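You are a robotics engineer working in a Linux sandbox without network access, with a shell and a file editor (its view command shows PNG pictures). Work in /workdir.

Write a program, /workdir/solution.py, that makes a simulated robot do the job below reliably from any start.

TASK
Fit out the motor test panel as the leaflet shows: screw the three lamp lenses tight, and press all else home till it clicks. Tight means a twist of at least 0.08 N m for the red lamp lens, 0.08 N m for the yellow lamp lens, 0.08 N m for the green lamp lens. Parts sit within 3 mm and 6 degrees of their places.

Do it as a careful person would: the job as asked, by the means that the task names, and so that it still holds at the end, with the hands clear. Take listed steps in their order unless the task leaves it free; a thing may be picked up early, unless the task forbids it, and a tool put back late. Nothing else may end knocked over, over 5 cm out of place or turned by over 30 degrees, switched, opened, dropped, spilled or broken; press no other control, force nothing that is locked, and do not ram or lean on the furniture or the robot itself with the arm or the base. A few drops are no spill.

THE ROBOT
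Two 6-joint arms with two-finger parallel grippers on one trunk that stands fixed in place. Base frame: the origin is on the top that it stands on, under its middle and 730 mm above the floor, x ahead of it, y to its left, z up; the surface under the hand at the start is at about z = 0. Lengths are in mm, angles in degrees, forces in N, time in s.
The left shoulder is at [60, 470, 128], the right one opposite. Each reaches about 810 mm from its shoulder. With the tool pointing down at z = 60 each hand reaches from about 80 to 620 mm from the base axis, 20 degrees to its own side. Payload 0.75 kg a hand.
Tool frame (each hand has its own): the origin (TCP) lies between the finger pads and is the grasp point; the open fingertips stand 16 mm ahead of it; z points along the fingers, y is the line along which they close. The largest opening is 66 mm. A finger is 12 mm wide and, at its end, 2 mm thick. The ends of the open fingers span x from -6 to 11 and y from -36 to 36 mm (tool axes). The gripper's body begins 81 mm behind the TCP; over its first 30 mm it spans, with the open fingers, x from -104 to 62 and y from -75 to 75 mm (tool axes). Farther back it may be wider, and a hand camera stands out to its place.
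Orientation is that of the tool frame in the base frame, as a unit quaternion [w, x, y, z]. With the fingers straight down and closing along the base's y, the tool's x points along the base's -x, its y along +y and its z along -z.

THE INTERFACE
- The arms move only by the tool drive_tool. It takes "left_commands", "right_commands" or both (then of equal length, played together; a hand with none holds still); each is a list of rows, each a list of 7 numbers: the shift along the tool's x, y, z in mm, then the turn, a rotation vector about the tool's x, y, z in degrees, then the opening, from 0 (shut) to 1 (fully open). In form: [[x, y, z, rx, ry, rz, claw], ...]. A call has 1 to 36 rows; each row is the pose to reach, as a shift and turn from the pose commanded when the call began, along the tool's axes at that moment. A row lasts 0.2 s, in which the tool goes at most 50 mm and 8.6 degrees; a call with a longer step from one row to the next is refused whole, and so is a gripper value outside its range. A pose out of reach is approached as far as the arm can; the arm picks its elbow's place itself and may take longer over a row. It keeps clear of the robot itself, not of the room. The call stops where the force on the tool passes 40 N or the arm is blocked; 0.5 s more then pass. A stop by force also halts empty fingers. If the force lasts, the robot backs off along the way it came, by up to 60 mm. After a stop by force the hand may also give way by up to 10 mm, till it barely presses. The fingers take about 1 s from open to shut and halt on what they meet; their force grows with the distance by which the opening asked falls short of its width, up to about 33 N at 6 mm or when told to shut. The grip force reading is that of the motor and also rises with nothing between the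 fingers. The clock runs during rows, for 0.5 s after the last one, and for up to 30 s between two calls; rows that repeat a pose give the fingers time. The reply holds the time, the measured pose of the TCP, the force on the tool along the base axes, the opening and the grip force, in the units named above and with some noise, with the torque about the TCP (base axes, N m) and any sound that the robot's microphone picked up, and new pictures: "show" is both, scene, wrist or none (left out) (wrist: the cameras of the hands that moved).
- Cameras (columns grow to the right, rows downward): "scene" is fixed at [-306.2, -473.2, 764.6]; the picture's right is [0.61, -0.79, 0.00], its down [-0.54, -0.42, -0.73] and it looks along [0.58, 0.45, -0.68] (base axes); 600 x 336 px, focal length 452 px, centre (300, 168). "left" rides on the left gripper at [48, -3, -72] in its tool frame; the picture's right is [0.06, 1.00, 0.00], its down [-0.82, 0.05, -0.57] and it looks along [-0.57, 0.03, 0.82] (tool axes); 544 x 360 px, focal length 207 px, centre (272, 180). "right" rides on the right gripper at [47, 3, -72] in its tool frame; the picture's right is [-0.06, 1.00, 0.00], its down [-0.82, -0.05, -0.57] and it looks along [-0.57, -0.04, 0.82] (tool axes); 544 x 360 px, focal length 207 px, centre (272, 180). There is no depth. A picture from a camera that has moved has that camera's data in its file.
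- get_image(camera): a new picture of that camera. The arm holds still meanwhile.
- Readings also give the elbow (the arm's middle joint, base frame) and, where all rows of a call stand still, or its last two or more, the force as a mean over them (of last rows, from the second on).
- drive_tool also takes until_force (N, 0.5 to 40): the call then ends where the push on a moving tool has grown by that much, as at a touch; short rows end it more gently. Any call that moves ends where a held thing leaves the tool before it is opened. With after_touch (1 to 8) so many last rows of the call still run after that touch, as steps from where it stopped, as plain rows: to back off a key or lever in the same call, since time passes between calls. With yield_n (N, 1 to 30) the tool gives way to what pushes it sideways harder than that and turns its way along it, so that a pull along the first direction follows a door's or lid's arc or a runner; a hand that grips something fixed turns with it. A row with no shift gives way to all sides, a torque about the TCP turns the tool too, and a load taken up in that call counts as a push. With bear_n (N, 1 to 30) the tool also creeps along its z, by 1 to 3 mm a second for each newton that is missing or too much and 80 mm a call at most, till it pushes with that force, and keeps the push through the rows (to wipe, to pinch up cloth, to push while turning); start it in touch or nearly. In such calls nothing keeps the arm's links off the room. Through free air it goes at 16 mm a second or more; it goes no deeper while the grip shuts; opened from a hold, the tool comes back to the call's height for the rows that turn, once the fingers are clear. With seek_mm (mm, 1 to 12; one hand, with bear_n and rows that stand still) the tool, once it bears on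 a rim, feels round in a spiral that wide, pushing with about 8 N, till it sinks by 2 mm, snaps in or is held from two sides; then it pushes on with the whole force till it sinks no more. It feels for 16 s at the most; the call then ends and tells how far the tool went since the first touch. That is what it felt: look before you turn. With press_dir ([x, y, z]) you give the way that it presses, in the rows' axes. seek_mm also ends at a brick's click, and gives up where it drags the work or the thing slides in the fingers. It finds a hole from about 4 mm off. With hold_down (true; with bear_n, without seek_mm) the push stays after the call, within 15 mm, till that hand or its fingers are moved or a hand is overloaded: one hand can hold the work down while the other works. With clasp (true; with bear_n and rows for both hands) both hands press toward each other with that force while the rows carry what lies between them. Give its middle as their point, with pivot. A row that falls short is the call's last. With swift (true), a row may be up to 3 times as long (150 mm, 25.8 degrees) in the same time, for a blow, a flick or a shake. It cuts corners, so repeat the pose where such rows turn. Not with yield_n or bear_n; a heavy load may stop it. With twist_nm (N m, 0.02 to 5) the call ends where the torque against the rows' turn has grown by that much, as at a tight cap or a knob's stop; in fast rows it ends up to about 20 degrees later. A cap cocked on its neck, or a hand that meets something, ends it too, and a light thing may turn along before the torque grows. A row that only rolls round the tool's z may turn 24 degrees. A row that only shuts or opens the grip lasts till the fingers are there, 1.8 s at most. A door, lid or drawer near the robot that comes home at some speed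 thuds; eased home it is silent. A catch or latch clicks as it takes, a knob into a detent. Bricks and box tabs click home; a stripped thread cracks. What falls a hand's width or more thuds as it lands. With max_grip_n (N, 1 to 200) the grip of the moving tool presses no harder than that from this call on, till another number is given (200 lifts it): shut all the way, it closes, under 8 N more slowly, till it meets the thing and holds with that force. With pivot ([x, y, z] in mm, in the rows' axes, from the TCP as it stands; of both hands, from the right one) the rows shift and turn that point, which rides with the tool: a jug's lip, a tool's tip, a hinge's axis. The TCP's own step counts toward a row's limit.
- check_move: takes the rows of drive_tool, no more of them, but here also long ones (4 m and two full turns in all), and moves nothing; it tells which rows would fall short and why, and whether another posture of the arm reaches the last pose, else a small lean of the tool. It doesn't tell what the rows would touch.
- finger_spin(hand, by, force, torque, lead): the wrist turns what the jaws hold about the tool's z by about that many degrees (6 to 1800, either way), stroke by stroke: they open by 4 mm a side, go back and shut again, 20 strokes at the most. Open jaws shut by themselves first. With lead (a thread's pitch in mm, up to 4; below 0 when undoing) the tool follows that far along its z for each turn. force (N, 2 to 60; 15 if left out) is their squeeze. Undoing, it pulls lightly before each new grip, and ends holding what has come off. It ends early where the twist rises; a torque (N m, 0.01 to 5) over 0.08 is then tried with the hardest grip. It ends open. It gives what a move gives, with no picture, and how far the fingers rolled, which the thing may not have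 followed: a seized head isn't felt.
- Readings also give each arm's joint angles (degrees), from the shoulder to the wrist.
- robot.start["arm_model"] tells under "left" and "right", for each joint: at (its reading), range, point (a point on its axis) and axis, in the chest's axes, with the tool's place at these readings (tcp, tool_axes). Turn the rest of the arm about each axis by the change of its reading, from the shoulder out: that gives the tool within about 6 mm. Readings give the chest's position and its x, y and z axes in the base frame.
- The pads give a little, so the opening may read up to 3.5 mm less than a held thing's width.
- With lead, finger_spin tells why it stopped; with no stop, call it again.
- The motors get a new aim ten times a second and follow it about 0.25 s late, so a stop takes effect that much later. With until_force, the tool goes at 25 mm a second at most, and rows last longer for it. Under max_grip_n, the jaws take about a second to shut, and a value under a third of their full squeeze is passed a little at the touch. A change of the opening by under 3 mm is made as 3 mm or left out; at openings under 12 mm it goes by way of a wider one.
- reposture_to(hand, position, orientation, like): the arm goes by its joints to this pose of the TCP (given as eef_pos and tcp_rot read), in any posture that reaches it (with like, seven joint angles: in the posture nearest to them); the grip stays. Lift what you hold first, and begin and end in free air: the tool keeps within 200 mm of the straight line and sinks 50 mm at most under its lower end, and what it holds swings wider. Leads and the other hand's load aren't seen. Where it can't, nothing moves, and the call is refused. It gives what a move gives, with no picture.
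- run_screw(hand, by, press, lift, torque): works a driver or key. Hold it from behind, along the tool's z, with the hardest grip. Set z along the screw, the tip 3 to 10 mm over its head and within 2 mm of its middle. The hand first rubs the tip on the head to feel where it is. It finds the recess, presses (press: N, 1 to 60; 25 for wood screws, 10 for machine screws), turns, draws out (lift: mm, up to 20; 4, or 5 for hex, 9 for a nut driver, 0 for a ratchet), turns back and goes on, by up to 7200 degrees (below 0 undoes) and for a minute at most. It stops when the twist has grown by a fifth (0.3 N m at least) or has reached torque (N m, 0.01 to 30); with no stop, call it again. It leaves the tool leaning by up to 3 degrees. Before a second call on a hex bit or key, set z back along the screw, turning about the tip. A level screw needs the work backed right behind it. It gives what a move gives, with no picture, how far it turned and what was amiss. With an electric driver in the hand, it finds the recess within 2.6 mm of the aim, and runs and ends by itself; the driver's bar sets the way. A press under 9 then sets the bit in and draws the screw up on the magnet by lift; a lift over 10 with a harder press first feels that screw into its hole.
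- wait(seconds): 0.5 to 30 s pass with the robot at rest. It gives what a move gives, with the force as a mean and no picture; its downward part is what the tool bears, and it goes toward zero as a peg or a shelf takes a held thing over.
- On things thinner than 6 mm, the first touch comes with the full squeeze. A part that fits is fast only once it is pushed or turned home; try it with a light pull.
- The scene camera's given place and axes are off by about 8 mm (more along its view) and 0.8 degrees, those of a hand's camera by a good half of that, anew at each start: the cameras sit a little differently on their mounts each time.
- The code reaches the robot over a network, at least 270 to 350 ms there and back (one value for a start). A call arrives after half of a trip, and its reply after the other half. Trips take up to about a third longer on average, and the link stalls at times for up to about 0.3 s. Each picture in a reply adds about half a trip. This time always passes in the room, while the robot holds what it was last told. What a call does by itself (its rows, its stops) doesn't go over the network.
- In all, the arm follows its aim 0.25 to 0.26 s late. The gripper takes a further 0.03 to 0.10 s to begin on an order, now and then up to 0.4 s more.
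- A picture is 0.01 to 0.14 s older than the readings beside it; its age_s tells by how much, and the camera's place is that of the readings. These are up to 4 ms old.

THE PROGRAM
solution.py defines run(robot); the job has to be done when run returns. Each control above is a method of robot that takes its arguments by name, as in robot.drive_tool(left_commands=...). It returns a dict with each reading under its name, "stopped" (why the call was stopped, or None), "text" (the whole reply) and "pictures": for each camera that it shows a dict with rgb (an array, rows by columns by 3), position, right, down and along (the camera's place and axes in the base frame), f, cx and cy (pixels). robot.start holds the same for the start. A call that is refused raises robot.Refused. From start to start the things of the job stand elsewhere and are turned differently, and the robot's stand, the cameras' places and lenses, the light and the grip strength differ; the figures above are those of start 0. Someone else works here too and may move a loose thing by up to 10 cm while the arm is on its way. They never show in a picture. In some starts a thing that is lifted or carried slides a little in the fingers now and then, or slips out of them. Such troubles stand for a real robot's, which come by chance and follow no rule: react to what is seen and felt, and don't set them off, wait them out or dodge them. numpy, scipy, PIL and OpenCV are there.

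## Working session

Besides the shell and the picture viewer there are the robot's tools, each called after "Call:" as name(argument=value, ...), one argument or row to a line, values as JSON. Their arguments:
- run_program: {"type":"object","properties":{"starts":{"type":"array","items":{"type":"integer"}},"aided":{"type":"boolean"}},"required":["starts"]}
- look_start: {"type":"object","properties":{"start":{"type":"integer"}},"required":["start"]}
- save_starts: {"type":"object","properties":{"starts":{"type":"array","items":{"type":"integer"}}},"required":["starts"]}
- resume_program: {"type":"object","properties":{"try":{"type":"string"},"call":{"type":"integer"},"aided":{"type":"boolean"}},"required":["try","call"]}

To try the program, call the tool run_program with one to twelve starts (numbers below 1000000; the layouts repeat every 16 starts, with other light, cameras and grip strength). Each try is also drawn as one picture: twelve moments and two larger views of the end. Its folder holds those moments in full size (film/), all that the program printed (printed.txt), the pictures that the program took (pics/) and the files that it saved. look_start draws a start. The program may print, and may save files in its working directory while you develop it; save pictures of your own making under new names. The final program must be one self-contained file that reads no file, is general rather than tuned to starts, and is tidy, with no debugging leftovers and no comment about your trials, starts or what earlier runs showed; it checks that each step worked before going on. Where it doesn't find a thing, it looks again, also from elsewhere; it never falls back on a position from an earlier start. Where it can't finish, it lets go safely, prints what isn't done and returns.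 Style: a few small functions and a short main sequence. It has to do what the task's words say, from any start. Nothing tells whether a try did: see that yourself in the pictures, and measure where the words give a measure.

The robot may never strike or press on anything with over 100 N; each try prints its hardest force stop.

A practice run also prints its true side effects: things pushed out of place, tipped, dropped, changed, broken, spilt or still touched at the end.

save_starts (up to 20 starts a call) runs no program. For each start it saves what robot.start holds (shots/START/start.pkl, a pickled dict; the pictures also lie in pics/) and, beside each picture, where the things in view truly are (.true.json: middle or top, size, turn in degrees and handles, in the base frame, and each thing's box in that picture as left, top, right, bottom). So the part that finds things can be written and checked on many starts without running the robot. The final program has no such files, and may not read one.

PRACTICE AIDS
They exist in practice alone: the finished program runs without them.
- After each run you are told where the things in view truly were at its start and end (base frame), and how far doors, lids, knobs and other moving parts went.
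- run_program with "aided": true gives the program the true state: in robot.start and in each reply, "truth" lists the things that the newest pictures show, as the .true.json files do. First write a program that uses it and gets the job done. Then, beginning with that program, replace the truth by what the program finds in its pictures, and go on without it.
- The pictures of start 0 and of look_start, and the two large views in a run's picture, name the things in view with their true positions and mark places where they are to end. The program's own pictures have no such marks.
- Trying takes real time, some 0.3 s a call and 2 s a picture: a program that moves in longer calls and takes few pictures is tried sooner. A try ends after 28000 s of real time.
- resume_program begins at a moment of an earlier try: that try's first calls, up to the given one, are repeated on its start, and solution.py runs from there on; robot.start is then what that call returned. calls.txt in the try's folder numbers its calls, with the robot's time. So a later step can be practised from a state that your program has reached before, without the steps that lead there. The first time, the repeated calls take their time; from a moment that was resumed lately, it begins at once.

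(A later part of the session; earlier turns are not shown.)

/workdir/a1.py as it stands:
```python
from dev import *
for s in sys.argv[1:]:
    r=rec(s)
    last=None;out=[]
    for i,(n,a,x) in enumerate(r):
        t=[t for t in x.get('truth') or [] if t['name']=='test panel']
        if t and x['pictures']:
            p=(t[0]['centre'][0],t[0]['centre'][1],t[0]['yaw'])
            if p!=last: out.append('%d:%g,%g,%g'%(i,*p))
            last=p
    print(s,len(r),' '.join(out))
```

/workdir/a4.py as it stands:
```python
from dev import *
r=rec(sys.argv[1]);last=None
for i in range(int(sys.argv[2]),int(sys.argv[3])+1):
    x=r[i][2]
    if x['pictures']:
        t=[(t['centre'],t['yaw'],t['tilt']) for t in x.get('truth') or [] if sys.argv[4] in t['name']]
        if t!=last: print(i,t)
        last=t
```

```bash
cd /workdir; python3 a1.py 011_start{56,57,58,59,60,61,62,63,48,50} 2>&1 | cut -c1-400; grep -v "   find\| turn \|stroke" runs/011_start62/notes.txt | awk '/HOME fuse cover/{c=1} c' | cut -c1-200 | head -120
```

```text
011_start56 670 0:330,50,-90
011_start57 546 0:280,-50,-90
011_start58 575 2:330,150,-90
011_start59 513 0:330,50,-90
011_start60 693 0:330,0,-90
011_start61 583 2:280,50,-90 177:283,51,-89
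011_start62 705 0:330,100,-90
011_start63 534 0:330,0,-90
011_start48 537 0:280,50,-90
011_start50 762 0:280,50,-90 642:276,53,-92 657:276,57,-95 658:277,52,-92 663:274,55,-94 681:271,58,-96 696:267,62,-97 712:269,58,-97 713:278,46,-90 718:268,32,-90 732:268,27,-89 733:273,43,-91 747:275,39,-90 748:271,42,-91
234 619s HOME fuse cover
237 630s locate link plug 0.81 160 [256.2 -251.09 16.4 ] 90.84 [0.41 -0.61 0.22]
237 630s tinted link plug 0.81 0.93
237 630s take 5.25 right [258.76 -242.94 29.27] 1.79 31.50 47.50
238 634s last look 0.86 85 [0.01 0.05 0.05]
240 638s at grip [-0.15 0.88 0.82 0.03 -0. -0.09] [-0.8 1.8 -0.6]
241 640s shut 30.90 31.50 [-0.23 1.19 0.94 0.11 0.03 -0.07] [-0.7 0.4 0. ]
242 642s in hand 0.94 0.93 65 0.93 70 [0.71 0.04 0.22 -0.34 -1.47 -0.61] [1.21 -0. -0.49 -0.47 -2.3 -0.6 ]
242 642s deliver 5.04 False [137.87 -235.7 20.51] 2.20 47.50
243 645s in hand 0.93 0.92 67 0.92 70 [0.08 -0.07 -0.02 -0.19 -0.36 0.03] [0.51 -0.07 -0.65 -0.07 -1.07 0.13]
247 653s put down [0.36 0.82 0.87 0.14 -0.05 -0.09] [0.5 -1. 0.9]
251 664s locate link plug 0.87 155 [138.52 -244.43 6.14] 88.87 [0.16 0.71 -1.21]
251 664s tinted link plug 0.87 0.94
251 664s take 1.92 left [138.04 -230.59 19.53] 48.89 31.50 47.50
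254 678s last look 0.95 70 [-0.16 0.68 0.91]
257 684s at grip [-0.99 -0.34 0.82 0.04 0.1 -0.19] [-2.3 9.3 -3. ]
258 686s shut 30.90 31.50 [0.24 -0.28 1.2 0.01 -0.16 0.01] [-0.2 -0.9 0.7]
259 688s in hand 0.91 0.91 53 0.91 53 [-0.16 -0.21 0.08 0.74 1.78 0.2 ] [-0.2 -0.2 0.25 0.63 1.66 0.11]
259 688s deliver 0.47 True [334.82 80.4 62.52] 38.35 47.50
261 696s in hand 0.88 0.88 53 0.94 47 [0.05 0.18 0.04 0.77 0.04 0.43] [-0.01 0.34 0.6 0.24 -0.38 0.05]
261 696s panel 0.89 261 [-0.12 -0.53 0.64]
265 703s above [0.2 -0.26 13.76 0.05 0.09 -0.05] [-5. 4.8 -3. ]
267 708s feel 0 [0.55 -0.85 7.36 -0.33 0.04 0.27] [3. -2.7 5.2]
268 713s feel 1.50 [0.53 -0.62 3.25 0.09 0.13 0.21] [5. -4.9 1.8]
269 714s push 10 [0.53 -0.53 2.92 -0.12 0.14 0.35] [2.1 0.1 9.1]
270 716s > drive_tool heard: snap
270 716s push 14 [0.61 -0.09 1.77 -0.09 -0.19 0.09] [2.5 -1.5 10.2]
273 723s HOME link plug
276 735s locate link plug 0.85 159 [463.56 -149.66 9.58] 101.37 [0.12 -0.3 -0.17]
276 735s tinted link plug 0.85 0.96
276 735s take 6.19 right [469.93 -147.19 21.46] 11.37 31.50 47.50
277 742s last look 0.76 79 [-1.07 0.13 -0.04]
279 746s at grip [-0.68 -0.18 1.54 0.01 0.04 0.07] [-5.7 -3.9 -1.5]
280 748s shut 30.90 31.50 [-0.1 0.2 1.36 0.14 -0.11 0.05] [-5.8 -4.2 -0.1]
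281 750s in hand 0.85 0.83 54 0.90 58 [-0.23 -0.38 0.26 -0.49 4.48 0.01] [1.97 -0.18 -1.39 -0.21 -0.54 0.47]
281 750s deliver 4.78 False [159.94 -137.7 21.31] 1.05 47.50
283 758s in hand 0.88 0.92 46 0.94 55 [-0.27 0.12 -0.12 -0.3 0.77 0.28] [0.96 0.14 -1.02 -0.13 -2.06 0.25]
287 766s put down [-0.44 -0.55 -0.34 -0.16 -0.04 0.14] [-0.7 2.3 -0.8]
291 775s locate link plug 0.86 155 [162.66 -136.74 6.66] 90.64 [0.03 0.02 0.51]
291 775s tinted link plug 0.86 0.93
291 775s take 1.76 right [147.74 -145.46 15.75] 40.64 31.50 47.50
293 786s last look 0.92 73 [-0.16 0.25 -0.6 ]
295 790s at grip [0.41 0.77 -0.16 -0.15 -0.08 0.16] [-2.8 2.2 -2.2]
296 792s shut 30.90 31.50 [0.69 0.88 -0.07 -0.13 -0.11 0.18] [-1.2 0.1 -0.2]
297 794s in hand 0.89 0.90 56 0.95 60 [1.27 -0.07 0.22 -0.24 -6.38 -0.42] [1.37 -0.31 -0.84 -0.6 -4.61 -0.51]
297 794s deliver 0.59 True [334.81 23.07 65.39] 45.64 47.50
298 801s in hand 0.86 0.81 56 0.93 62 [0.53 -0.12 0.08 -0.28 -2.17 -0.21] [0.68 -0.02 -1.82 0.15 0.91 0.14]
298 801s panel 0.85 276 [-0.21 -0.3 -0.18]
300 805s above [-0.23 0.41 13.63 -0.05 -0.13 0.13] [-1.1 -0.2 -0.9]
302 809s feel 0 [0.13 1.38 7.73 0.12 -0.14 0.16] [5.2 8.7 4. ]
303 814s feel 1.50 [-0.96 1.35 7.22 0.14 -0.16 0.11] [2.5 4.6 4.6]
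304 820s feel 3 [-0.86 0.14 4.8 -0.13 -0.12 0.02] [-0.7 4.9 1.7]
305 821s push 10 [-0.87 -0.07 4.42 -0.06 -0.37 0.48] [5. 10.5 7.9]
306 823s push 14 [-0.91 -0.71 1.78 -0.16 -0.22 0.42] [10.8 16.5 10.4]
307 825s push 18 [-0.96 -1.05 0.53 0.01 0.15 0.17] [9. 12.2 16.6]
308 826s > drive_tool heard: snap
308 826s push 22 [-0.69 -0.81 -0. 0.07 0.18 -0.01] [11.9 21.3 16.1]
311 833s HOME link plug
313 839s locate link plug 0.89 150 [208.15 -300.6 14.91] 178.75 [-0.07 0.49 -0.32]
313 839s tinted link plug 0.89 0.92
313 839s take 40.09 right [211.58 -299.67 21.54] 1.25 31.50 47.50
314 847s last look 0.86 75 [0.15 -0.21 -0.18]
316 851s at grip [1.05 -0.15 0.15 -0.02 0.11 0.31] [1.7 3.8 0.6]
317 853s shut 30.90 31.50 [1.17 -0.04 0.16 0.08 -0.04 0.17] [3.6 5.7 1.7]
318 855s in hand 0.89 0.90 70 0.90 70 [0.2 0.13 0.13 0.43 0.4 -0.19] [0.54 0.09 -0.36 0.21 -0.12 -0.23]
318 855s deliver 100 False [213.01 -299.63 21.74] 1.68 39.50
319 858s in hand 0.90 0.90 70 0.88 70 [-0.03 0.01 -0.02 0. 0.15 -0.03] [0.36 -0.05 -0.78 -0.25 -0.16 -0.18]
323 866s put down [0.36 -0.66 0.42 -0.11 0.15 -0.1 ] [-2. -3.1 -3. ]
327 875s locate link plug 0.93 140 [208.37 -301.43 15.36] 179.18 [-0.27 0.04 0.19]
327 875s tinted link plug 0.93 0.92
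327 875s take 40.01 right [211.19 -300.59 19.55] 0.82 31.50 47.50
328 880s last look 0.87 78 [0.12 -0.3 -0.25]
330 884s at grip [0.19 0.27 0.23 0.1 0.13 0.12] [-2.6 -0.5 -2.1]
331 886s shut 30.90 31.50 [0.58 -0.18 0.2 -0.11 -0.09 0.15] [2.3 0.7 -0.6]
332 888s in hand 0.88 0.88 68 0.89 68 [0.27 -0.11 0.15 0.15 -0.22 0.45] [0.09 -0.14 0.38 -0.1 0.12 0.28]
332 888s deliver 100 False [212.01 -300.55 19.78] 0.66 39.50
333 891s in hand 0.89 0.89 68 0.89 67 [-0.04 -0.03 0.01 -0.21 0.14 -0.11] [-0.5 -0.01 0.56 0.06 1.21 0.09]
337 899s put down [-0.85 -0.61 0.21 -0.1 0.17 -0. ] [-0.7 1.6 -2.4]
341 907s locate link plug 0.89 138 [207.93 -302.17 15.75] 179.59 [0.3 0.18 0.41]
341 907s tinted link plug 0.89 0.93
341 907s take 40.01 right [210.77 -301.26 19.91] 0.41 31.50 47.50
342 912s last look 0.89 77 [0.01 -0.23 -0.46]
344 916s at grip [-0.26 -0.8 0.94 -0. 0.03 -0.07] [-1.7 -0.8 -0.1]
345 918s shut 30.90 31.50 [0.06 -0.47 1.03 0.2 0.09 0.19] [-3.1 -1.5 0.2]
346 920s in hand 0.84 0.84 67 0.86 66 [0.57 -0.02 0.3 0.8 -0.55 0.39] [0.43 0.02 0.51 0.65 -0.37 0.33]
346 920s deliver 100 False [211.24 -301.32 21.01] 0.78 39.50
347 923s in hand 0.85 0.86 67 0.86 66 [-0.03 0.01 0. 0.29 0.13 0.15] [0.15 0.04 -0.31 0.55 0.03 0.17]
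351 931s put down [0.81 -0.21 0.13 -0.01 -0.06 0.01] [-2.5 -2.5 -1.3]
355 938s locate link plug 0.88 143 [209.24 -302.59 15.1 ] 178.87 [0.48 0.02 -0.31]
355 938s tinted link plug 0.88 0.92
355 938s take 40.08 right [212.03 -301.73 19.3 ] 1.13 31.50 47.50
356 942s last look 0.90 79 [-0.05 0.1 -0.08]
358 946s at grip [-0.44 -0.86 1.05 -0.05 0.06 -0.01] [-0.9 1.2 0.3]
359 948s shut 30.90 31.50 [-0.16 -0.59 1.06 0.03 0.01 0.04] [-1.1 1.8 0.2]
360 950s in hand 0.90 0.90 65 0.90 65 [0.37 -0.09 0.23 0.53 -0.03 0.54] [0.64 -0.02 -0.12 0.85 -0.46 0.65]
360 950s deliver 100 False [211.99 -301.54 20.56] 1.39 39.50
361 952s in hand 0.90 0.89 64 0.90 67 [-0.05 -0.01 -0. 0.5 0.19 0.37] [0.27 0.06 -0.34 0.38 -0.62 0.06]
365 960s put down [-0.98 -1.12 0.06 -0.32 0.35 0.07] [-2.7 -2.4 -5.5]
369 968s locate link plug 0.86 143 [208.28 -303.46 14.91] 178.29 [0.1 0.19 -0.19]
369 968s tinted link plug 0.86 0.95
369 968s take 40.09 right [211.49 -302.49 21.64] 1.71 31.50 47.50
370 972s last look 0.91 76 [0.11 -0.1 -0.13]
372 976s at grip [-0.87 -0.02 0.31 0.04 0.05 0.07] [-0.7 1.1 0. ]
373 978s shut 30.90 31.50 [-0.7 0.07 0.41 0.07 0.04 0.02] [0.1 0.1 0.3]
374 980s in hand 0.87 0.88 63 0.88 66 [0.07 -0.02 0.07 -0.12 0.39 0.03] [0.17 -0.05 -0.18 -0.32 0.55 -0.21]
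374 980s deliver 100 False [211.05 -302.77 22.05] 1.99 39.50
375 983s in hand 0.88 0.88 63 0.87 67 [-0.01 -0. -0. 0.02 0.04 -0.04] [0.65 -0.04 -0.61 -0.05 -1.31 -0.01]
381 994s put down [-0.64 -0.1 0.25 -0.11 -0.09 0.03] [-4. -4. -2.1]
385 1002s locate link plug 0.86 144 [207.89 -303.41 14.8 ] 178.22 [0.12 0.27 -0.22]
385 1002s tinted link plug 0.86 0.93
385 1002s take 40.09 right [211.02 -302.37 21.56] 1.78 31.50 47.50
386 1006s last look 0.89 78 [0.16 -0.17 -0.01]
388 1011s at grip [-0.51 0.71 0.52 -0.02 0.15 0.09] [-0.9 0.1 -0.3]
389 1012s shut 30.90 31.50 [0.27 0.43 0.57 -0.08 -0.07 -0.01] [1.6 1.6 1.5]
390 1015s in hand 0.91 0.91 65 0.91 66 [-0.03 0.02 -0.04 0.63 -0.24 -0.06] [-0.05 0.01 -0.02 0.43 -0.18 -0.13]
390 1015s deliver 100 False [211.53 -302.44 22.09] 1.78 39.50
391 1018s in hand 0.91 0.91 66 0.90 67 [-0. -0.01 0. 0.06 0.02 -0.03] [-0.05 -0.05 -0.11 -0.31 0.46 -0.13]
395 1025s put down [0.41 0.6 0.13 0.06 0. 0.05] [-3.1 -3. -2. ]
399 1035s locate link plug 0.88 139 [208.94 -302.73 15.22] 178.70 [0.48 0.24 0.3 ]
399 1035s tinted link plug 0.88 0.89
```

```bash
cd /workdir; grep -v "   find\| turn \|stroke\|tinted" runs/011_start58/notes.txt | awk '/HOME blue/{c=1} /HOME fuse cover/{c=0} c' | cut -c1-180 | head -100; python3 a7.py 011_start58 011_start60 011_start50 011_start56| grep -i "fuse" | cut -c1-200
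```

```text
106 315s HOME blue timer
108 323s locate fuse 0.72 262 [433.07 575.38 7.65] 90.05 [0.09 0.33 -0.62]
108 323s take 1.03 left [438.11 567.34 21.16] 0.05 13.50 29.50
110 331s last look 0.77 138 [0.45 0.14 -0.6 ]
112 335s at grip [-1.21 -0.08 -0.37 0.02 -0.02 -0.2 ] [-8.6 -2.5 -2.1]
113 336s shut 12.70 13.50 [-1.07 -0.07 -0.07 0.01 0.01 0.2 ] [-1. 0.3 -0.1]
114 338s in hand 0.72 0.72 81 0.73 86 [0.08 0.05 0.04 -0.27 0.19 -0.47] [0.53 0.06 -1.06 0.34 1.53 -0.38]
114 338s deliver 0.61 True [320.45 189.44 61.82] 1.32 29.50
116 350s in hand 0.51 0.34 82 0.34 82 [-0.21 0.06 0.05 0.1 2.5 -0.3 ] [0.06 -0.2 -0.41 0.26 2.04 0.44]
116 350s panel 0.92 385 [-0.02 -0.29 -0.08]
117 352s above [0.17 -0.45 13.12 -0.15 -0.04 0.04] [-0.6 -3.1 0.2]
119 356s feel 0 [0.55 0.02 5.59 -0.12 -0.04 0.43] [6.7 -5.9 8. ]
120 358s push 10 [0.35 -0.07 4.84 -0.17 -0.15 0.36] [6.7 -6.2 10. ]
121 359s push 14 [0.38 -0.13 3.64 -0.29 -0.14 0.27] [7.4 -8.4 13. ]
122 361s push 18 [0.19 -0.27 1.54 -0.21 0.05 0.21] [8.3 -8.2 12.6]
123 362s > drive_tool heard: snap
123 362s push 22 [-0.24 -0.15 -0.34 -0.28 0.1 0.19] [9.5 -10.4 18.9]
126 369s HOME fuse
128 377s locate fuse 0.69 262 [217.59 505.34 15.24] 90.83 [0.99 -0.32 -0.49]
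128 377s take 2.23 left [221.68 502.8 29.16] 15.02 13.50 20.50
129 380s last look 0.68 116 [-0.35 -0.17 -0.46]
131 384s at grip [0.51 0.5 0.3 0.16 -0.1 0.17] [-0.8 0.7 -1.3]
132 385s shut 12.70 13.50 [0.6 0.56 0.37 0.02 -0.14 0.1 ] [-1.9 -1.1 0.1]
133 387s in hand 0.56 0.50 75 0.54 76 [-0.19 -0.11 -0.08 0.13 0.29 0.55] [0.21 -0.1 -0.88 0.07 0.82 0.34]
133 387s deliver 0.21 True [326.53 224.7 62.21] 1.40 29.50
134 392s in hand 0.44 0.33 76 0.38 97 [-0.34 0.05 -0.02 0.08 2.26 -0.07] [2.84 -0.37 -5.88 -0.09 5.2 -1.56]
134 392s panel 0.92 376 [-0.04 -0.22 -0.01]
135 394s above [0.18 0.38 13.39 -0.01 -0.05 0. ] [-3.8 2.5 -2.8]
137 398s feel 0 [0.41 -0.08 6.22 -0.22 -0.18 -0.1 ] [0.2 -2.1 3.8]
138 403s feel 1.50 [-0.01 0.1 5.08 0.03 -0.11 -0.49] [4. -3.9 8.3]
139 405s push 10 [0.01 0.17 4.7 -0.18 0.03 -0.39] [2.9 -4.2 10.9]
140 407s push 14 [0.04 0.2 3.04 -0.21 -0.17 -0.41] [0.1 -1.9 9.1]
141 408s push 18 [-0.09 0.18 0.92 -0.1 -0.01 -0.37] [5.4 -5.1 13. ]
142 410s > drive_tool heard: snap
142 410s push 22 [-0.15 0.05 -0.64 -0.12 -0.05 -0.31] [9. -8.3 24.1]
145 416s HOME fuse
147 421s locate fuse 0.74 230 [252.1 438.3 15.78] 90.15 [-0.17 -0.27 -0.23]
147 421s take 5.06 left [271.96 436.49 27.22] 20.15 13.50 20.50
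148 428s last look 0.81 140 [-0.21 0.45 -0.33]
150 431s at grip [0.51 -0.02 0.19 0.08 0.03 0.04] [-2. 0.8 -1.4]
151 433s shut 12.70 13.50 [0.6 -0.02 0.26 0.08 0.01 0.04] [-2.1 0.1 -0.3]
152 435s in hand 0.69 0.68 112 0.70 111 [0.32 0.13 0.07 -0.1 -0.84 -0.28] [-0.51 0.05 0.98 -0.28 1.63 -0.23]
152 435s deliver 3.45 False [166.51 275.9 18.39] 21.42 29.50
153 439s in hand 0.67 0.67 112 0.67 113 [-0.25 -0.04 -0.02 0.22 1.08 0.03] [-0.58 -0.06 0.13 0.23 2.4 0.02]
157 447s put down [0.67 -0.1 -0.37 0.01 -0.07 0.02] [0.8 -1.8 1.8]
161 455s locate fuse 0.76 267 [156.64 293.71 7.19] 90.32 [-0.04 -0.19 0.87]
161 455s take 0.30 left [158.34 290.73 19.21] 0.32 13.50 29.50
162 457s last look 0.75 135 [0.02 0.01 0.41]
164 461s at grip [0.24 0.24 0.25 0.2 0.04 0.03] [2.6 -2.5 -0.9]
165 462s shut 12.70 13.50 [0.42 0.3 0.37 0.19 -0.03 -0.05] [-0.3 -0.2 -0.3]
166 464s in hand 0.74 0.74 77 0.74 77 [0.17 0.09 0.04 -0.15 -0.46 -0.3 ] [0.39 0.07 -0.36 -0.12 -0.24 -0.23]
166 464s deliver 0.24 True [325.71 260.51 60.26] 3.08 29.50
167 470s in hand 0.47 0.22 78 0.38 96 [0.31 0.01 0.1 -0.08 -0.82 -0.12] [2.1 -0.52 -3.46 0.07 5.43 -0.8 ]
167 470s SLID
167 470s panel 0.91 257 [-0.29 -0.44 -0.44]
169 474s above [-0.09 -0.26 12.83 -0.04 0.01 -0.1 ] [-3.8 2.8 -1.9]
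171 478s feel 0 [0.78 -0.04 8.39 -0.2 -0.25 0.01] [4.7 -4. 11.7]
172 482s feel 1.50 [0.76 -0.01 8.4 -0.18 -0.06 -0. ] [4.4 -2.9 13. ]
173 488s feel 3 [0.33 0.37 8.18 0.11 0.06 -0.19] [-1.2 0.3 8.6]
174 493s feel 4.50 [1.03 0.49 7.7 0.07 0.22 0.06] [6.9 -3.6 11.7]
174 493s TROUBLE the fuse does not go in
177 498s deliver 1.98 True [323.22 260.18 57.02] 6.73 29.50
178 499s in hand 0.31 0.25 97 0.33 68 [-0.17 0.09 -0.07 0.07 0.31 -0.36] [-4.66 0.23 6.96 -0.58 -7.05 2.61]
178 499s panel 0.90 207 [-0.04 -0.22 -0.51]
181 505s above [0.37 0.08 12.9 -0.05 -0.09 -0.04] [-2.3 1.3 -2.4]
183 509s feel 0 [1.4 0.45 7.94 -0.07 -0.28 0.02] [4.5 -2.9 11.4]
184 514s feel 1.50 [1.42 0.65 7.85 -0.17 -0.18 -0.12] [-1.4 2.3 5.8]
185 519s feel 3 [1.34 0.64 7.82 -0.17 -0.1 -0.08] [0.2 -0.8 8. ]
186 524s feel 4.50 [1.38 0.68 7.44 -0.04 0.02 0.09] [5.1 -3.3 12.7]
186 524s TROUBLE the fuse does not go in
189 529s deliver 3.71 True [323.38 260.27 56.93] 6.98 20.50
190 531s in hand 0.27 0.24 99 0.33 69 [0.1 0.13 -0.19 0.13 -3.47 -0.03] [-4.58 0.21 6.68 -0.56 -6.94 2.87]
190 531s panel 0.89 207 [-0.33 -0.23 -0.45]
191 533s above [0.1 0.57 11.92 0.18 0.02 -0.01] [-0.4 2. -1.6]
193 537s feel 0 [0.64 0.72 8.49 -0.31 -0.44 -0.01] [-2.4 1.9 4.5]
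194 542s feel 1.50 [0.7 0.71 7.96 -0.08 -0.17 -0.04] [5.4 -3.3 11.9]
195 547s feel 3 [0.71 0.81 7.31 -0.03 -0.09 -0.1 ] [1.9 -1.2 9.1]
196 552s feel 4.50 [0.96 0.41 6.84 0.09 0.41 0.15] [5.6 -5.2 16. ]
196 552s TROUBLE the fuse does not go in
199 557s deliver 100 False [159.72 288.67 16.29] 2.01 21.50
200 563s in hand 0.33 0.50 100 0.77 79 [0.06 0.01 -0.08 0.11 -1.72 0.8 ] [-1.56 0.21 1.71 -0.4 -6.73 1.21]
200 563s SLID
204 570s put down [0.37 0.03 0.21 -0.15 0.17 0.06] [-0.3 0.3 -2.4]
208 578s locate fuse 0.76 265 [157.2 293.43 6.98] 89.74 [0.21 -0.3 -0.83]
208 578s take 0.14 left [158.9 290.43 18.99] 0.26 13.50 29.50
209 580s last look 0.74 135 [-0.02 0.26 0.83]
212 586s at grip [-0.01 0.02 0. 0.17 0.01 0.11] [-0.1 -0.2 -2.2]
213 588s shut 12.70 13.50 [0.12 0.13 -0.01 0.2 -0.04 0.13] [0.9 -2.7 -1.4]
214 590s in hand 0.77 0.76 89 0.76 90 [0.06 0.14 0.02 0.16 0.11 -1.29] [0.13 0.11 -0.14 0.07 0.22 -1.29]
214 590s deliver 0.13 True [332.33 262.39 59.57] 7.08 29.50
215 593s in hand 0.66 0.56 89 0.59 104 [0.06 0.07 -0.01 0.31 0. -0.11] [2.62 -0.42 -4.34 -0.28 1.43 0.6 ]
215 593s panel 0.97 296 [0.14 0.22 0.16]
216 596s above [-0.25 0.53 12.87 0.09 0.1 -0.01] [0.5 -1.2 0.1]
218 600s feel 0 [0.03 0.2 6.44 -0.17 0.05 0.29] [-0.2 -0.5 3.7]
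219 605s feel 1.50 [-0.54 0.26 5.05 -0.29 0.4 0.31] [-2.1 1.2 2.3]
220 606s push 10 [-0.48 0.28 4.85 -0.26 0.35 0.38] [4.9 -2.9 11.4]
221 608s push 14 [-0.56 0.45 3.66 -0.19 0.12 0.4 ] [8.9 -6.2 12.6]
222 610s push 18 [-0.59 0.18 2.28 -0.17 0.2 0.44] [9.2 -7.4 13.8]
223 611s > drive_tool heard: snap
223 611s push 22 [-0.6 0.28 0.59 -0.2 0.19 0.58] [10.2 -7. 17.6]Traceback (most recent call last):
  File "/workdir/a7.py", line 17, in <module>
    x=r[i][2];T=x['truth'];p=[t for t in r[0][2]['truth'] if t['name']=='test panel'][0]['centre']
                             ~~~~~~~~~~~~~~~~~~~~~~~~~~~~~~~~~~~~~~~~~~~~~~~~~~~~~~~~^^^
IndexError: list index out of range
```

```bash
cd /workdir; python3 a3.py 011_start58 114 215; cat a7.py a3.py dev.py; python3 a4.py 011_start58 165 200 fuse | cut -c1-200
```

```text
from dev import *
import re
def vec(s): return np.array(s.split(),float)
rows={}
for run in sys.argv[1:]:
    r=rec(run);cur=None;d=[]
    for l in open('runs/%s/notes.txt'%run):
        if '   find' in l: continue
        w=l.split();i=int(w[0]);v=re.findall(r'\[([^\]]*)\]',l)
        if 'stopped in row' in l and run[:3]=='009': break
        if w[2]=='locate': cur=l.split('locate ')[1].split(' 0.')[0].split(' 1.')[0];d=np.zeros(6)
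        if w[2]=='in': d=d+vec(v[0]);last=vec(v[1])-vec(v[0])
        if w[2]=='SLID': d=d+last
        if w[2]=='deliver': lean=w[-2]
        if w[2]=='panel': pan=vec(v[0])
        if w[2]=='above':
            x=r[i][2];T=x['truth'];p=[t for t in r[0][2]['truth'] if t['name']=='test panel'][0]['centre']
            kind=[k for k in LEAFLET_ORDER if k.name==cur][0]
            h='left' if 'left_commands' in r[i][1] else 'right'
            c=[t for t in T if t['name']==cur.replace('fuse','cartridge fuse' if cur=='fuse' else 'fuse')]
            if not c: continue
            t=min(c,key=lambda t:np.linalg.norm(np.array(t['centre'])-x[h+'_eef_pos']))
            c=np.array(t['centre'])-(p[0],p[1],0)
            e=min((c-apply(s,kind.shape.middle)-vec(v[0])[:3] for s in kind.seats),key=np.linalg.norm)
            R=Rotation.from_quat(np.roll(x[h+'_tcp_rot'],-1)).as_matrix()
            rows.setdefault(cur,[]).append('%s %4d %s lean %5s err %s tool-frame %s inhand %s pan %s yaw %s tilt %s'%(run[-2:],i,h[0],lean,e.round(1),(e@R).round(1),d[[0,2,4]].round(1),pan.round(1),t['yaw'],t['tilt']))
for k,v in rows.items(): print(k);print('\n'.join(v))
from dev import *
notes_pic(sys.argv[1],int(sys.argv[2]),int(sys.argv[3]),cols=int(sys.argv[4]) if len(sys.argv)>4 else 6)
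"""development helpers: loads the src parts into one namespace"""
import glob,pickle,os,sys,time,json
_src=''.join(open(f).read() for f in sorted(glob.glob('/workdir/src/[a-y]_*.py')))
open('/workdir/_all.py','w').write(_src)
exec(compile(_src,'/workdir/_all.py','exec'),globals())
from ld import grid,load
np.set_printoptions(suppress=True,precision=2,linewidth=200)
def rgb8(v,gamma=1.): return np.clip(255*(np.clip(v.rgb*v.balance,0,255)/255)**gamma,0,255).astype(np.uint8)
def dots(im,v,things,M,others=(),spacing=1.5):
    for t in things:
        s=outline(t.shape,t.T,v,[o for o in others if o is not t],spacing=spacing)
        if not len(s): continue
        u,_=v.pixels(apply(t.T,s[:,:3]));g,su=find_edges(t.shape,s,u,v,2)
        for p,a,b in zip(u@M[:,:2].T+M[:,2],g,su): cv2.circle(im,tuple(np.round(p).astype(int)),1,(0,255,255) if abs(a)<.8 and b>.3 else (255,0,255),-1)
    return im
def draw(v,things,scale=2,gamma=.9,others=()):
    M=np.array([[scale,0,(scale-1)/2],[0,scale,(scale-1)/2]],float)
    return dots(cv2.warpAffine(rgb8(v,gamma),M,(int(544*scale),int(360*scale)),flags=cv2.INTER_CUBIC),v,things,M,others,5/scale)
def crop(v,things,c=None,w=45,size=260,others=(),gamma=.9):
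    c=things[0].middle if c is None else c
    uv,z=v.pixels(c[None]);r=v.f*w/z[0];sc=size/(2*r)
    M=np.array([[sc,0,size/2-sc*uv[0,0]],[0,sc,size/2-sc*uv[0,1]]])
    return dots(cv2.warpAffine(rgb8(v,gamma),M,(size,size),flags=cv2.INTER_CUBIC),v,things,M,others,max(1.5,5/sc))
def rec(run,pictures=False):
    f=open('/workdir/runs/%s/rec.pkl'%run,'rb');out=[]
    while True:
        try: n,a,r=pickle.load(f)
        except EOFError: return out
        if isinstance(r,dict):
            if pictures:
                for p in r['pictures'].values(): p['rgb']=cv2.imdecode(p['rgb'],1)
            out.append((n,a,r))
def notes_pic(run,lo,hi,out='v/a.png',cols=7):
    fs=[f for f in sorted(glob.glob('/workdir/runs/%s/n/*.jpg'%run)) if lo<=int(os.path.basename(f)[:4])<=hi]
    grid([cv2.imread(f)[...,::-1] for f in fs],cols,out)
def top_view(B,c,w=90,size=420,tools=(),apart=()):
    sp=Space(B.things(*apart));im=np.zeros((size,size,3),np.uint8)+(60,90,70);sc=size/(2*w)
    px=lambda P:np.round(np.c_[size/2-(P[:,1]-c[1])*sc,size/2-(P[:,0]-c[0])*sc]).astype(np.int32)
    im=im.astype(np.uint8);ps=[(apply(t.T,t.shape[k].points),t) for t in B.things() for k in t.shape.solids]
    for P,t in sorted(ps,key=lambda x:x[0][:,2].max()):
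        z=P[:,2].max();col=(int(min(255,90+z*3)),)*3 if not hasattr(t,'kind') else (int(min(255,120+z*3)),90,60)
        h=cv2.convexHull(px(P));cv2.fillConvexPoly(im,h,col);cv2.polylines(im,[h],True,(0,0,0))
    for T,g in tools:
        for p in px(apply(T,both_fingers(FINGERTIP,g))): cv2.circle(im,tuple(p),1,(0,255,255),-1)
    return im
166 [([158.0, 295.0, 61.0], -151.0, 2), ([330.0, 224.0, 48.0], 90.0, 19), ([329.0, 188.0, 48.0], -90.0, 2), ([355.0, 511.0, 31.0], -65.0, 0), ([315.0, 457.0, 12.0], -86.0, 0)]
167 [([330.0, 260.0, 101.0], 90.0, 4), ([330.0, 224.0, 48.0], 90.0, 19), ([329.0, 188.0, 48.0], -90.0, 2), ([355.0, 511.0, 31.0], -65.0, 0), ([315.0, 457.0, 12.0], -86.0, 0)]
178 [([327.0, 260.0, 99.0], 89.0, 9), ([330.0, 224.0, 48.0], 90.0, 19), ([329.0, 188.0, 48.0], -90.0, 2), ([355.0, 511.0, 31.0], -65.0, 0), ([315.0, 457.0, 12.0], -86.0, 0)]
200 [([159.0, 291.0, 60.0], -152.0, 7), ([330.0, 224.0, 48.0], 90.0, 19), ([329.0, 188.0, 48.0], -90.0, 1), ([355.0, 511.0, 31.0], -65.0, 0), ([315.0, 457.0, 12.0], -86.0, 0)]
```

View /workdir/v/a.png

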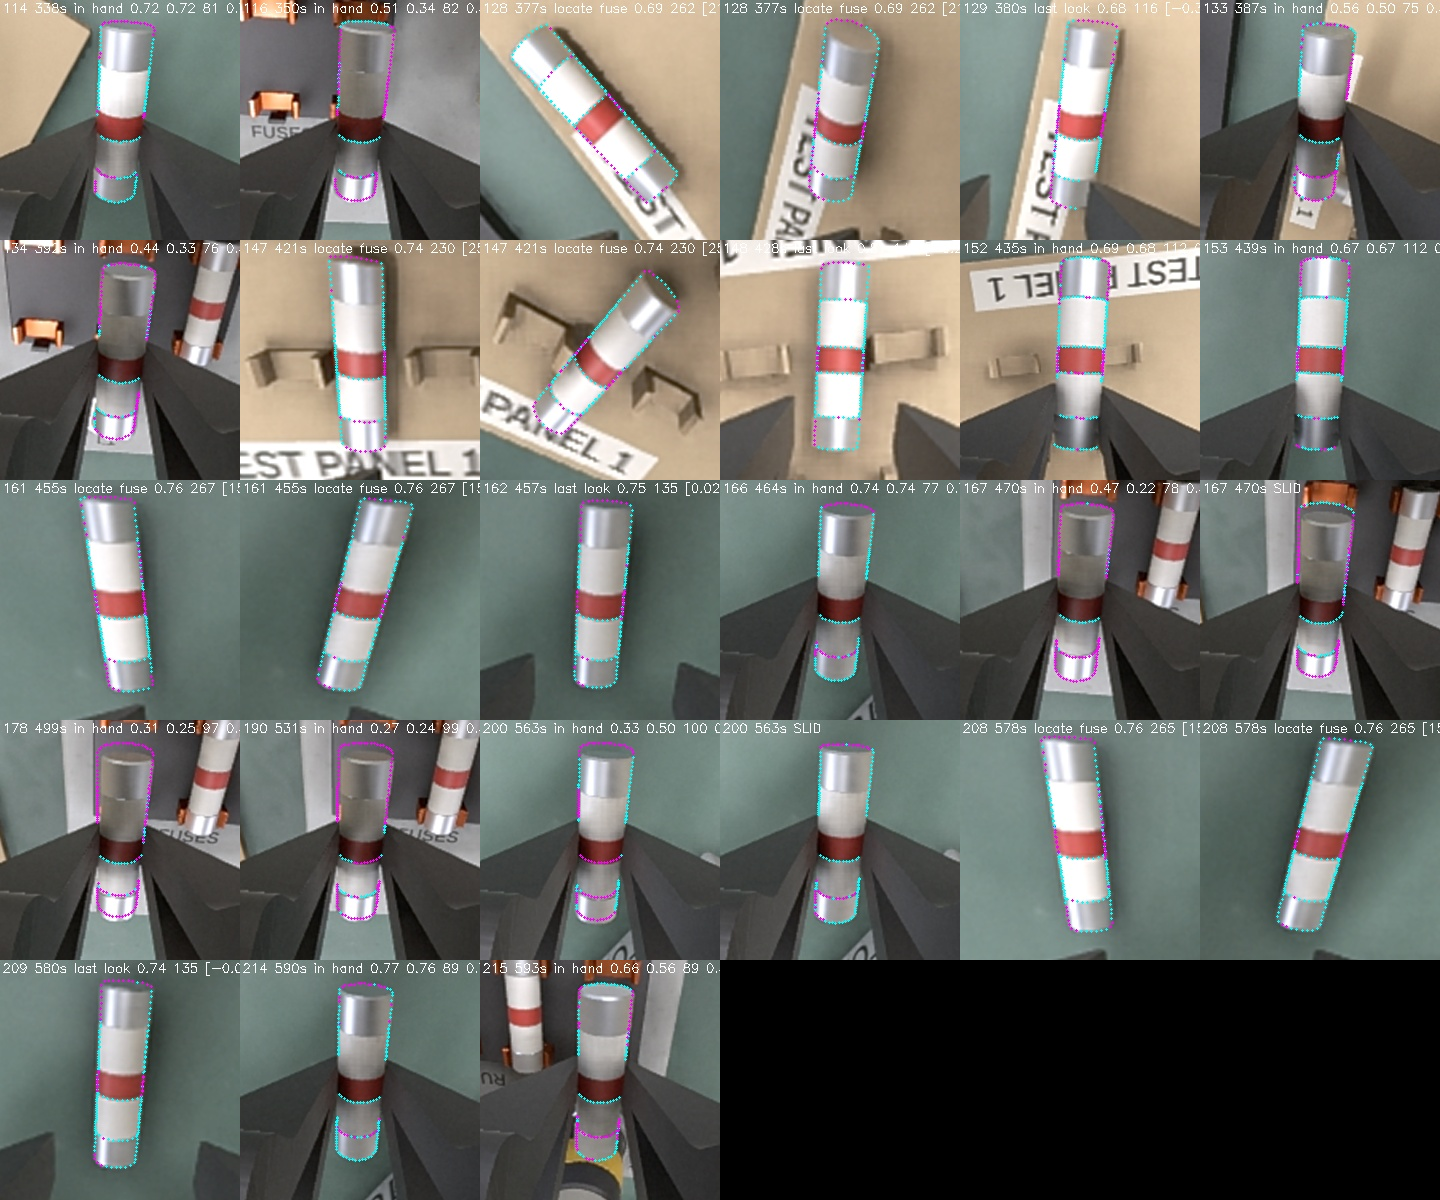

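```bash
cd /workdir; grep -v "   find\| turn \|stroke\|tinted\|at grip\|last look" runs/011_start60/notes.txt | awk '/HOME blue/{c=1} /HOME fuse cover/{c=0} c' | cut -c1-170 | head -150
```

```text
121 352s HOME blue timer
124 364s locate fuse 0.65 261 [228.15 290.18 15.04] 89.51 [-0.05 -0.15 -1.64]
124 364s take 0.19 left [231.55 290.12 27.94] 0.49 13.50 29.50
128 374s shut 12.80 13.50 [0.23 -0.97 0.99 0.05 0.08 0.28] [2.1 -2.1 -0.2]
129 376s in hand 0.63 0.63 78 0.62 81 [-0.26 0. -0.15 -0.05 0.05 0.48] [0.28 -0.02 -0.95 -0.04 -0.07 0.65]
129 376s deliver 0.05 True [335.34 42.2 60.92] 2.63 29.50
130 379s in hand 0.58 0.52 78 0.54 104 [0.03 -0.03 -0.01 0.03 -0.15 -0.23] [3.9 -0.37 -4.98 -0.01 0.24 -0.15]
130 379s panel 0.94 413 [-0.07 -0.28 0.28]
133 385s above [-0.45 -0.24 13.33 -0.12 -0.05 0.03] [-2.9 3.1 -1.6]
135 389s feel 0 [-0.14 0.05 5.93 -0.12 -0.09 -0.24] [4. -7.4 7.5]
136 391s push 10 [-0.16 -0.23 5. -0.18 -0.13 -0.26] [3.5 -5.7 10.7]
137 393s push 14 [0.04 -0.01 2.16 0.01 -0.1 -0.28] [-0.7 1.6 8.1]
138 394s > drive_tool heard: snap
138 394s push 18 [-0.22 -0.15 0.59 -0.05 -0.15 -0.31] [8.9 -13.9 21.3]
141 400s HOME fuse
143 407s locate fuse 0.73 261 [407.07 288.96 15.52] 90.40 [-0.54 0.02 -0.51]
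143 407s take 0.21 left [408.56 285.7 27.81] 0.40 13.50 29.50
147 417s shut 12.80 13.50 [0.43 -0.05 0.36 -0.14 0.03 -0.09] [2.5 -1.8 0.2]
148 419s in hand 0.68 0.69 83 0.75 86 [-0.13 0.06 -0.18 0.01 -1.18 -1.66] [0.75 0.05 -1.75 0.19 0.34 -1.17]
148 419s deliver 0.03 True [335.6 77.64 60.58] 0.92 29.50
149 423s in hand 0.57 0.45 82 0.51 108 [-0.05 0.09 -0.03 0.32 0.2 -0.01] [3.05 -0.38 -4.95 -0.64 3.9 0.47]
149 423s panel 0.96 360 [0.1 0.03 -0.11]
153 431s above [0.03 -0.68 12.2 -0.18 -0.05 -0.14] [4.2 -4.7 0.2]
155 435s feel 0 [-0.16 0.01 6.33 -0.07 0.01 0.1 ] [0.4 0. 6.3]
156 440s feel 1.50 [0.19 0.12 4.69 0.11 0.29 -0.08] [7.2 -9.9 13.2]
157 442s push 10 [0.46 -0.06 2.85 -0.02 0.04 0.16] [2.8 -4.8 12.1]
158 444s push 14 [0.33 -0.05 1.9 -0.06 0. 0.22] [0.8 -2. 15.6]
159 445s push 18 [0.34 -0.09 1.92 -0.17 -0.18 0.25] [0.4 -1.5 18.4]
160 447s push 22 [0.55 -0.09 1.42 -0.24 -0.23 0.11] [6.8 -10.8 26.3]
161 452s push 16 [0.51 -0.05 1.12 -0.42 -0.26 0.16] [-0.1 0. 14.6]
162 454s push 27 [0.48 0.01 1.06 -0.37 -0.23 0.16] [1.5 -3.6 26.1]
163 455s push 32 [0.15 0.02 0.75 -0.35 -0.28 0.1 ] [4.6 -8.2 29.8]
168 467s panel 0.89 280 [-0.11 -0.24 -0.06]
168 467s over seat 0.65 257 [-0.9 0.32 4.8 ] 4.32
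173 481s push 10 [-0.37 0.06 0.79 -0.22 -0.25 -0.14] [5. -8.1 15.1]
174 483s push 14 [-0.31 -0.17 0.5 -0.28 -0.26 -0.13] [1.5 -2.3 14.5]
175 485s push 18 [-0.41 -0.15 0.4 -0.28 -0.27 -0.03] [3.5 -5.8 20.7]
176 486s push 22 [-0.51 -0.17 0.4 -0.27 -0.27 0.03] [-2.1 1.5 19.9]
177 491s push 16 [-0.29 -0.21 0.42 -0.01 -0.1 -0.13] [6. -7.8 21.4]
178 493s push 27 [-0.37 -0.18 0.41 -0.28 -0.39 -0.11] [2. -3.4 28.4]
179 495s push 32 [-0.48 -0.04 0.29 -0.27 -0.38 0.01] [5.9 -7.4 35.1]
183 504s panel 0.92 403 [0.21 -0.05 0.18]
183 504s over seat 0.73 232 [-0.44 -0.1 3.73] 5.00
183 504s TROUBLE the fuse does not click home
187 512s locate fuse 0.53 258 [411.94 156.97 10.9 ] 87.35 [-0.86 0.27 -1.64]
187 512s take 4.64 left [406.64 165.08 23.24] 34.03 13.50 20.50
191 524s shut 12.80 13.50 [-0.83 0.26 0.08 -0.03 -0.04 -0.02] [-2.6 0.7 0.8]
192 526s in hand 0.41 0.40 65 0.43 65 [0.73 -0.19 0.51 0.06 0.51 -0.47] [0.1 -0.29 1.86 -0.18 -0.38 -0.88]
192 526s deliver 0.87 True [339.55 75.27 63.1 ] 21.53 29.50
194 534s in hand 0.44 0.46 65 0.50 62 [0.05 0.27 -0. 0.03 -0.27 1.75] [-3.72 0.17 5.66 -0.16 -1.74 0.42]
194 534s panel 0.90 346 [0.01 -0.49 -0.3 ]
200 545s above [0.61 -0.39 18.61 -0.47 -0.32 0.05] [1.3 -0.5 3.8]
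202 550s feel 0 [0.97 -0.67 18.49 -1.04 -0.78 0.16] [-5.8 7.5 3. ]
203 554s feel 1.50 [2.19 0.03 18.48 -0.17 -0.46 -0.03] [10.7 -10.1 11.8]
204 560s feel 3 [2.82 -1.09 18.32 -0.55 -0.61 -0. ] [-1.1 1.9 4.7]
205 565s feel 4.50 [3.3 -1.43 18.09 -0.47 -0.63 0.16] [12.9 -14.7 12.3]
205 565s TROUBLE the fuse does not go in
208 570s deliver 1.18 True [339.41 79.47 63.18] 20.20 29.50
209 572s in hand 0.40 0.32 63 0.57 69 [-0.01 -0.14 -0. -0.26 0.02 -0.29] [0.45 -0.16 -0.05 0.06 -5.71 0.05]
209 572s SLID
209 572s panel 0.86 431 [0.17 -0.24 0.25]
215 583s above [0.86 -0.72 18.26 -0.67 -0.43 0.26] [-4.4 4.2 2.2]
217 587s feel 0 [0.02 -0.51 17.42 -0.6 -0.3 -0.19] [-5.7 6.1 4.8]
218 592s feel 1.50 [1.3 0.65 15.83 -0.07 -0.22 -0.11] [5.8 -6.1 9.3]
219 598s feel 3 [2.58 0.67 15.33 -0.26 -0.14 0.05] [9.9 -7.1 13.3]
220 603s feel 4.50 [3.22 -0.98 14.83 -0.43 -0.38 -0.11] [6.4 -4.9 9.7]
220 603s TROUBLE the fuse does not go in
223 608s deliver 1.92 True [338.89 79.28 63.25] 14.82 29.50
224 610s in hand 0.41 0.26 69 0.60 76 [0.13 -0.05 0.05 0.03 -0.5 -0.55] [0.71 -0.15 -3.24 -0.09 -4.75 -1.12]
224 610s SLID
224 610s panel 0.87 424 [0.13 -0.39 0.36]
230 620s above [0.5 -0.9 18.11 -0.66 -0.3 0.06] [3. 0.3 3.7]
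232 625s feel 0 [0.14 -2.39 17.59 -0.82 -0.68 -0.34] [-4.7 3.1 5.4]
233 630s feel 1.50 [0.79 -0.46 17.35 0.01 -0.2 -0.08] [8.4 -6.4 13.4]
234 635s feel 3 [1.59 -0.25 17.19 0.03 -0.01 -0.13] [9.3 -7.6 14.8]
235 640s feel 4.50 [3.19 -0.58 17.17 -0.13 -0.29 -0.05] [6.6 -6.1 11.1]
235 640s TROUBLE the fuse does not go in
238 645s deliver 4.58 False [154.7 -30.23 18.88] 10.54 20.50
239 650s in hand 0.47 0.38 73 0.68 78 [0.04 -0.17 0.01 0.01 -0.33 -0.27] [1.57 -0.14 -1.35 -0.11 -6.36 -0.56]
239 650s SLID
243 658s put down [-0.63 -0.13 2.43 -0.12 0.09 -0.1 ] [-0.5 2.9 -1.6]
247 667s locate fuse 0.71 234 [331.17 77.69 52.6 ] 96.96 [-0.9 0.11 0.87]
247 667s take 0.08 left [335.92 77.69 62.6 ] 6.96 13.50 29.50
251 678s shut 12.80 13.50 [-0.44 -0.15 0.9 0.05 0.02 0.04] [-1.7 3.7 0.4]
252 680s in hand 0.59 0.59 98 0.59 100 [0.3 -0.03 0.16 0.05 -0.32 -0.1 ] [0.35 -0.02 0.07 0.16 -0.35 -0.1 ]
252 680s deliver 0.05 True [334.82 77.13 59.29] 2.47 29.50
253 682s in hand 0.58 0.57 93 0.59 87 [-0. 0.08 0.02 0.04 0.15 -0.29] [-0.01 0.06 0.26 -0.24 -0.81 -0.26]
253 682s panel 0.96 330 [-0.07 0.12 -0.13]
255 686s above [-0.41 -0.27 12.88 -0.04 0.13 0.05] [-1.8 0.2 -0.4]
257 690s feel 0 [-0.02 -0.21 6.79 -0.04 -0.13 0.18] [-1.1 1.7 5.2]
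258 696s > drive_tool heard: snap
258 696s feel 1.50 [-0.37 -0.33 1.77 0.16 0.27 0.18] [6.2 -8.8 7.7]
261 701s HOME fuse
264 712s locate fuse 0.65 279 [157.2 -36.86 7.16] 89.41 [1.85 -0.7 -1.98]
264 712s take 0.27 left [157.2 -40.48 19.12] 0.59 13.50 29.50
269 728s shut 12.80 13.50 [-0.27 0.63 1.64 -0.14 -0.14 0.04] [-0.8 4.6 0. ]
270 730s in hand 0.68 0.67 79 0.69 84 [-0.47 -0.08 -0.29 -0.33 -0.09 0.12] [0.99 0.06 -2.86 0.2 1.9 -0.18]
270 730s deliver 0.21 True [329.42 114.31 61.27] 3.73 29.50
271 734s in hand 0.53 0.39 78 0.43 79 [-0.13 -0.09 0.01 -0.28 1.08 0.25] [-0.06 -0.09 -0.54 0.13 3.1 0.25]
271 734s panel 0.93 355 [-0.25 -0.18 0.15]
276 744s above [-0.1 -0.48 11.72 -0.16 -0.19 0.15] [6.7 -8.8 1.1]
278 748s feel 0 [-0.65 -0.37 6.37 -0.11 -0.14 0.1 ] [4.2 -3.5 10.8]
279 753s feel 1.50 [-0.19 -0.16 5.39 0.09 -0.02 -0.09] [5.9 -7.9 12.9]
280 754s push 10 [-0.06 -0.2 4.21 -0.06 -0.16 -0.07] [6.4 -7.1 14. ]
281 756s push 14 [-0.04 0.06 3.12 -0.12 -0.23 -0.02] [3.2 -6.2 14.2]
282 758s push 18 [0.02 0.12 3.09 -0.1 -0.31 -0.06] [6.1 -6.1 19.9]
283 759s push 22 [-0.07 0.2 3.09 -0.12 -0.33 -0.09] [2.5 -4.6 22.1]
284 764s push 16 [0.01 0.05 2.86 0.06 -0.18 -0.2 ] [6.8 -8.6 21.7]
285 766s push 27 [-0.26 -0.05 1.35 -0.09 -0.3 -0.29] [7. -9.7 27.6]
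286 768s push 32 [-0.28 0.21 0.27 -0.14 -0.35 -0.27] [6.9 -9.1 28.1]
291 780s panel 0.91 258 [0.1 -0.1 -0.23]
291 780s over seat 0.75 266 [-0.38 -0.22 4.18] 7.02
296 792s push 10 [0.66 0.33 1.04 -0.19 -0.25 -0.03] [7.3 -7.5 17.9]
297 793s push 14 [0.62 0.42 0.96 -0.14 -0.28 -0.07] [2.7 -3.1 18.3]
298 795s push 18 [0.51 0.56 0.96 -0.41 -0.48 0.05] [1.7 -1. 19.6]
299 797s push 22 [0.37 0.55 0.97 -0.36 -0.56 0.16] [3.3 -1.8 23.6]
300 802s push 16 [0.62 0.4 0.88 -0.11 -0.17 -0.1 ] [5. -5.5 22.5]
301 804s push 27 [0.56 0.55 0.86 -0.29 -0.31 0.01] [10. -11.2 32.9]
302 805s > drive_tool stopped in row 4 (left hand): the force on the tool passed its limit at 40 N (the readings are from after the stop); the commanded pose is now the m
307 815s panel 0.88 402 [0.1 0.21 -0.03]
307 815s over seat 0.77 240 [-0.64 0.12 4.65] 6.09
307 815s TROUBLE the fuse does not click home
311 823s locate fuse 0.79 239 [331.43 114.13 51.38] 97.36 [-0.26 0.61 -1.27]
311 823s take 0.07 left [336.25 114.13 61.34] 7.36 13.50 29.50
315 831s shut 12.80 13.50 [-0.5 -0.23 0.03 -0.1 0.11 0.06] [2. -2.7 0.3]
316 833s in hand 0.64 0.66 82 0.66 100 [0.2 -0.18 0.15 0.1 0.62 0.78] [0.46 -0.13 -0.66 0.19 1.42 0.56]
316 833s deliver 0.08 True [334.82 114.15 58.34] 2.78 29.50
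317 836s in hand 0.63 0.61 81 0.63 105 [-0.15 0.05 -0.09 0.18 0.47 -0.09] [2.41 -0.08 -3.35 -0.13 1.42 -0.7 ]
317 836s panel 0.96 241 [0.11 0.16 -0.19]
321 843s above [0.17 0.02 12.23 0.09 -0.06 -0.13] [1.5 -3. -0.2]
323 847s feel 0 [-0.42 -0.17 6.37 -0.03 0.06 -0.33] [0.8 -2.3 4.7]
324 852s feel 1.50 [-0.31 -0.19 3.9 0.01 -0.01 -0.39] [5. -6.3 7.1]
325 854s push 10 [-0.22 -0.04 2.02 -0.13 -0.23 -0.34] [6. -7.3 10.7]
326 856s > drive_tool heard: snap
326 856s push 14 [-0.34 0.09 0.66 -0.07 -0.19 -0.34] [5.2 -7.3 15.4]
329 861s HOME fuse
331 867s locate fuse cover 0.61 446 [446.77 426.62 26.45] 8.00 [-0.37 0.23 -0.7 ]
331 867s take 0.21 left [451.14 425.23 52.19] 8.00 13 29.00
336 879s shut 13.00 13 [0.2 0.01 0.28 -0.11 -0.2 -0.01] [3.1 -0.3 0.2]
337 881s in hand 0.59 0.59 169 0.61 169 [0.16 0.45 0.05 0.56 -0.16 -0.51] [0.32 0.54 0.01 0.9 -0.31 -0.29]
337 881s deliver 0.01 True [331.71 73.87 80.6 ] 0.88 29.00
338 886s in hand 0.39 0.22 167 0.42 151 [-0.33 0.01 -0.1 0.02 0.39 0.32] [2.65 -0.48 -3.68 0.64 1.2 0.03]
338 886s SLID
338 886s panel 0.89 174 [-0.14 -0.01 -0.22]
340 891s above [-0.14 -0.1 8.93 -0.12 0.04 -0.08] [6.1 -6.4 1.8]
342 894s feel 0 [-0.82 -0.39 5.99 -0.24 -0.15 0.08] [0.1 0.4 6.1]
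343 900s feel 1.50 [-0.12 2.34 3.36 0.42 0.41 0.19] [3.4 -3. 10.1]
344 905s > drive_tool heard: snap
344 905s feel 3 [-0.29 3.2 2.28 0.49 0.34 0.16] [-0.8 3.1 9.3]
```

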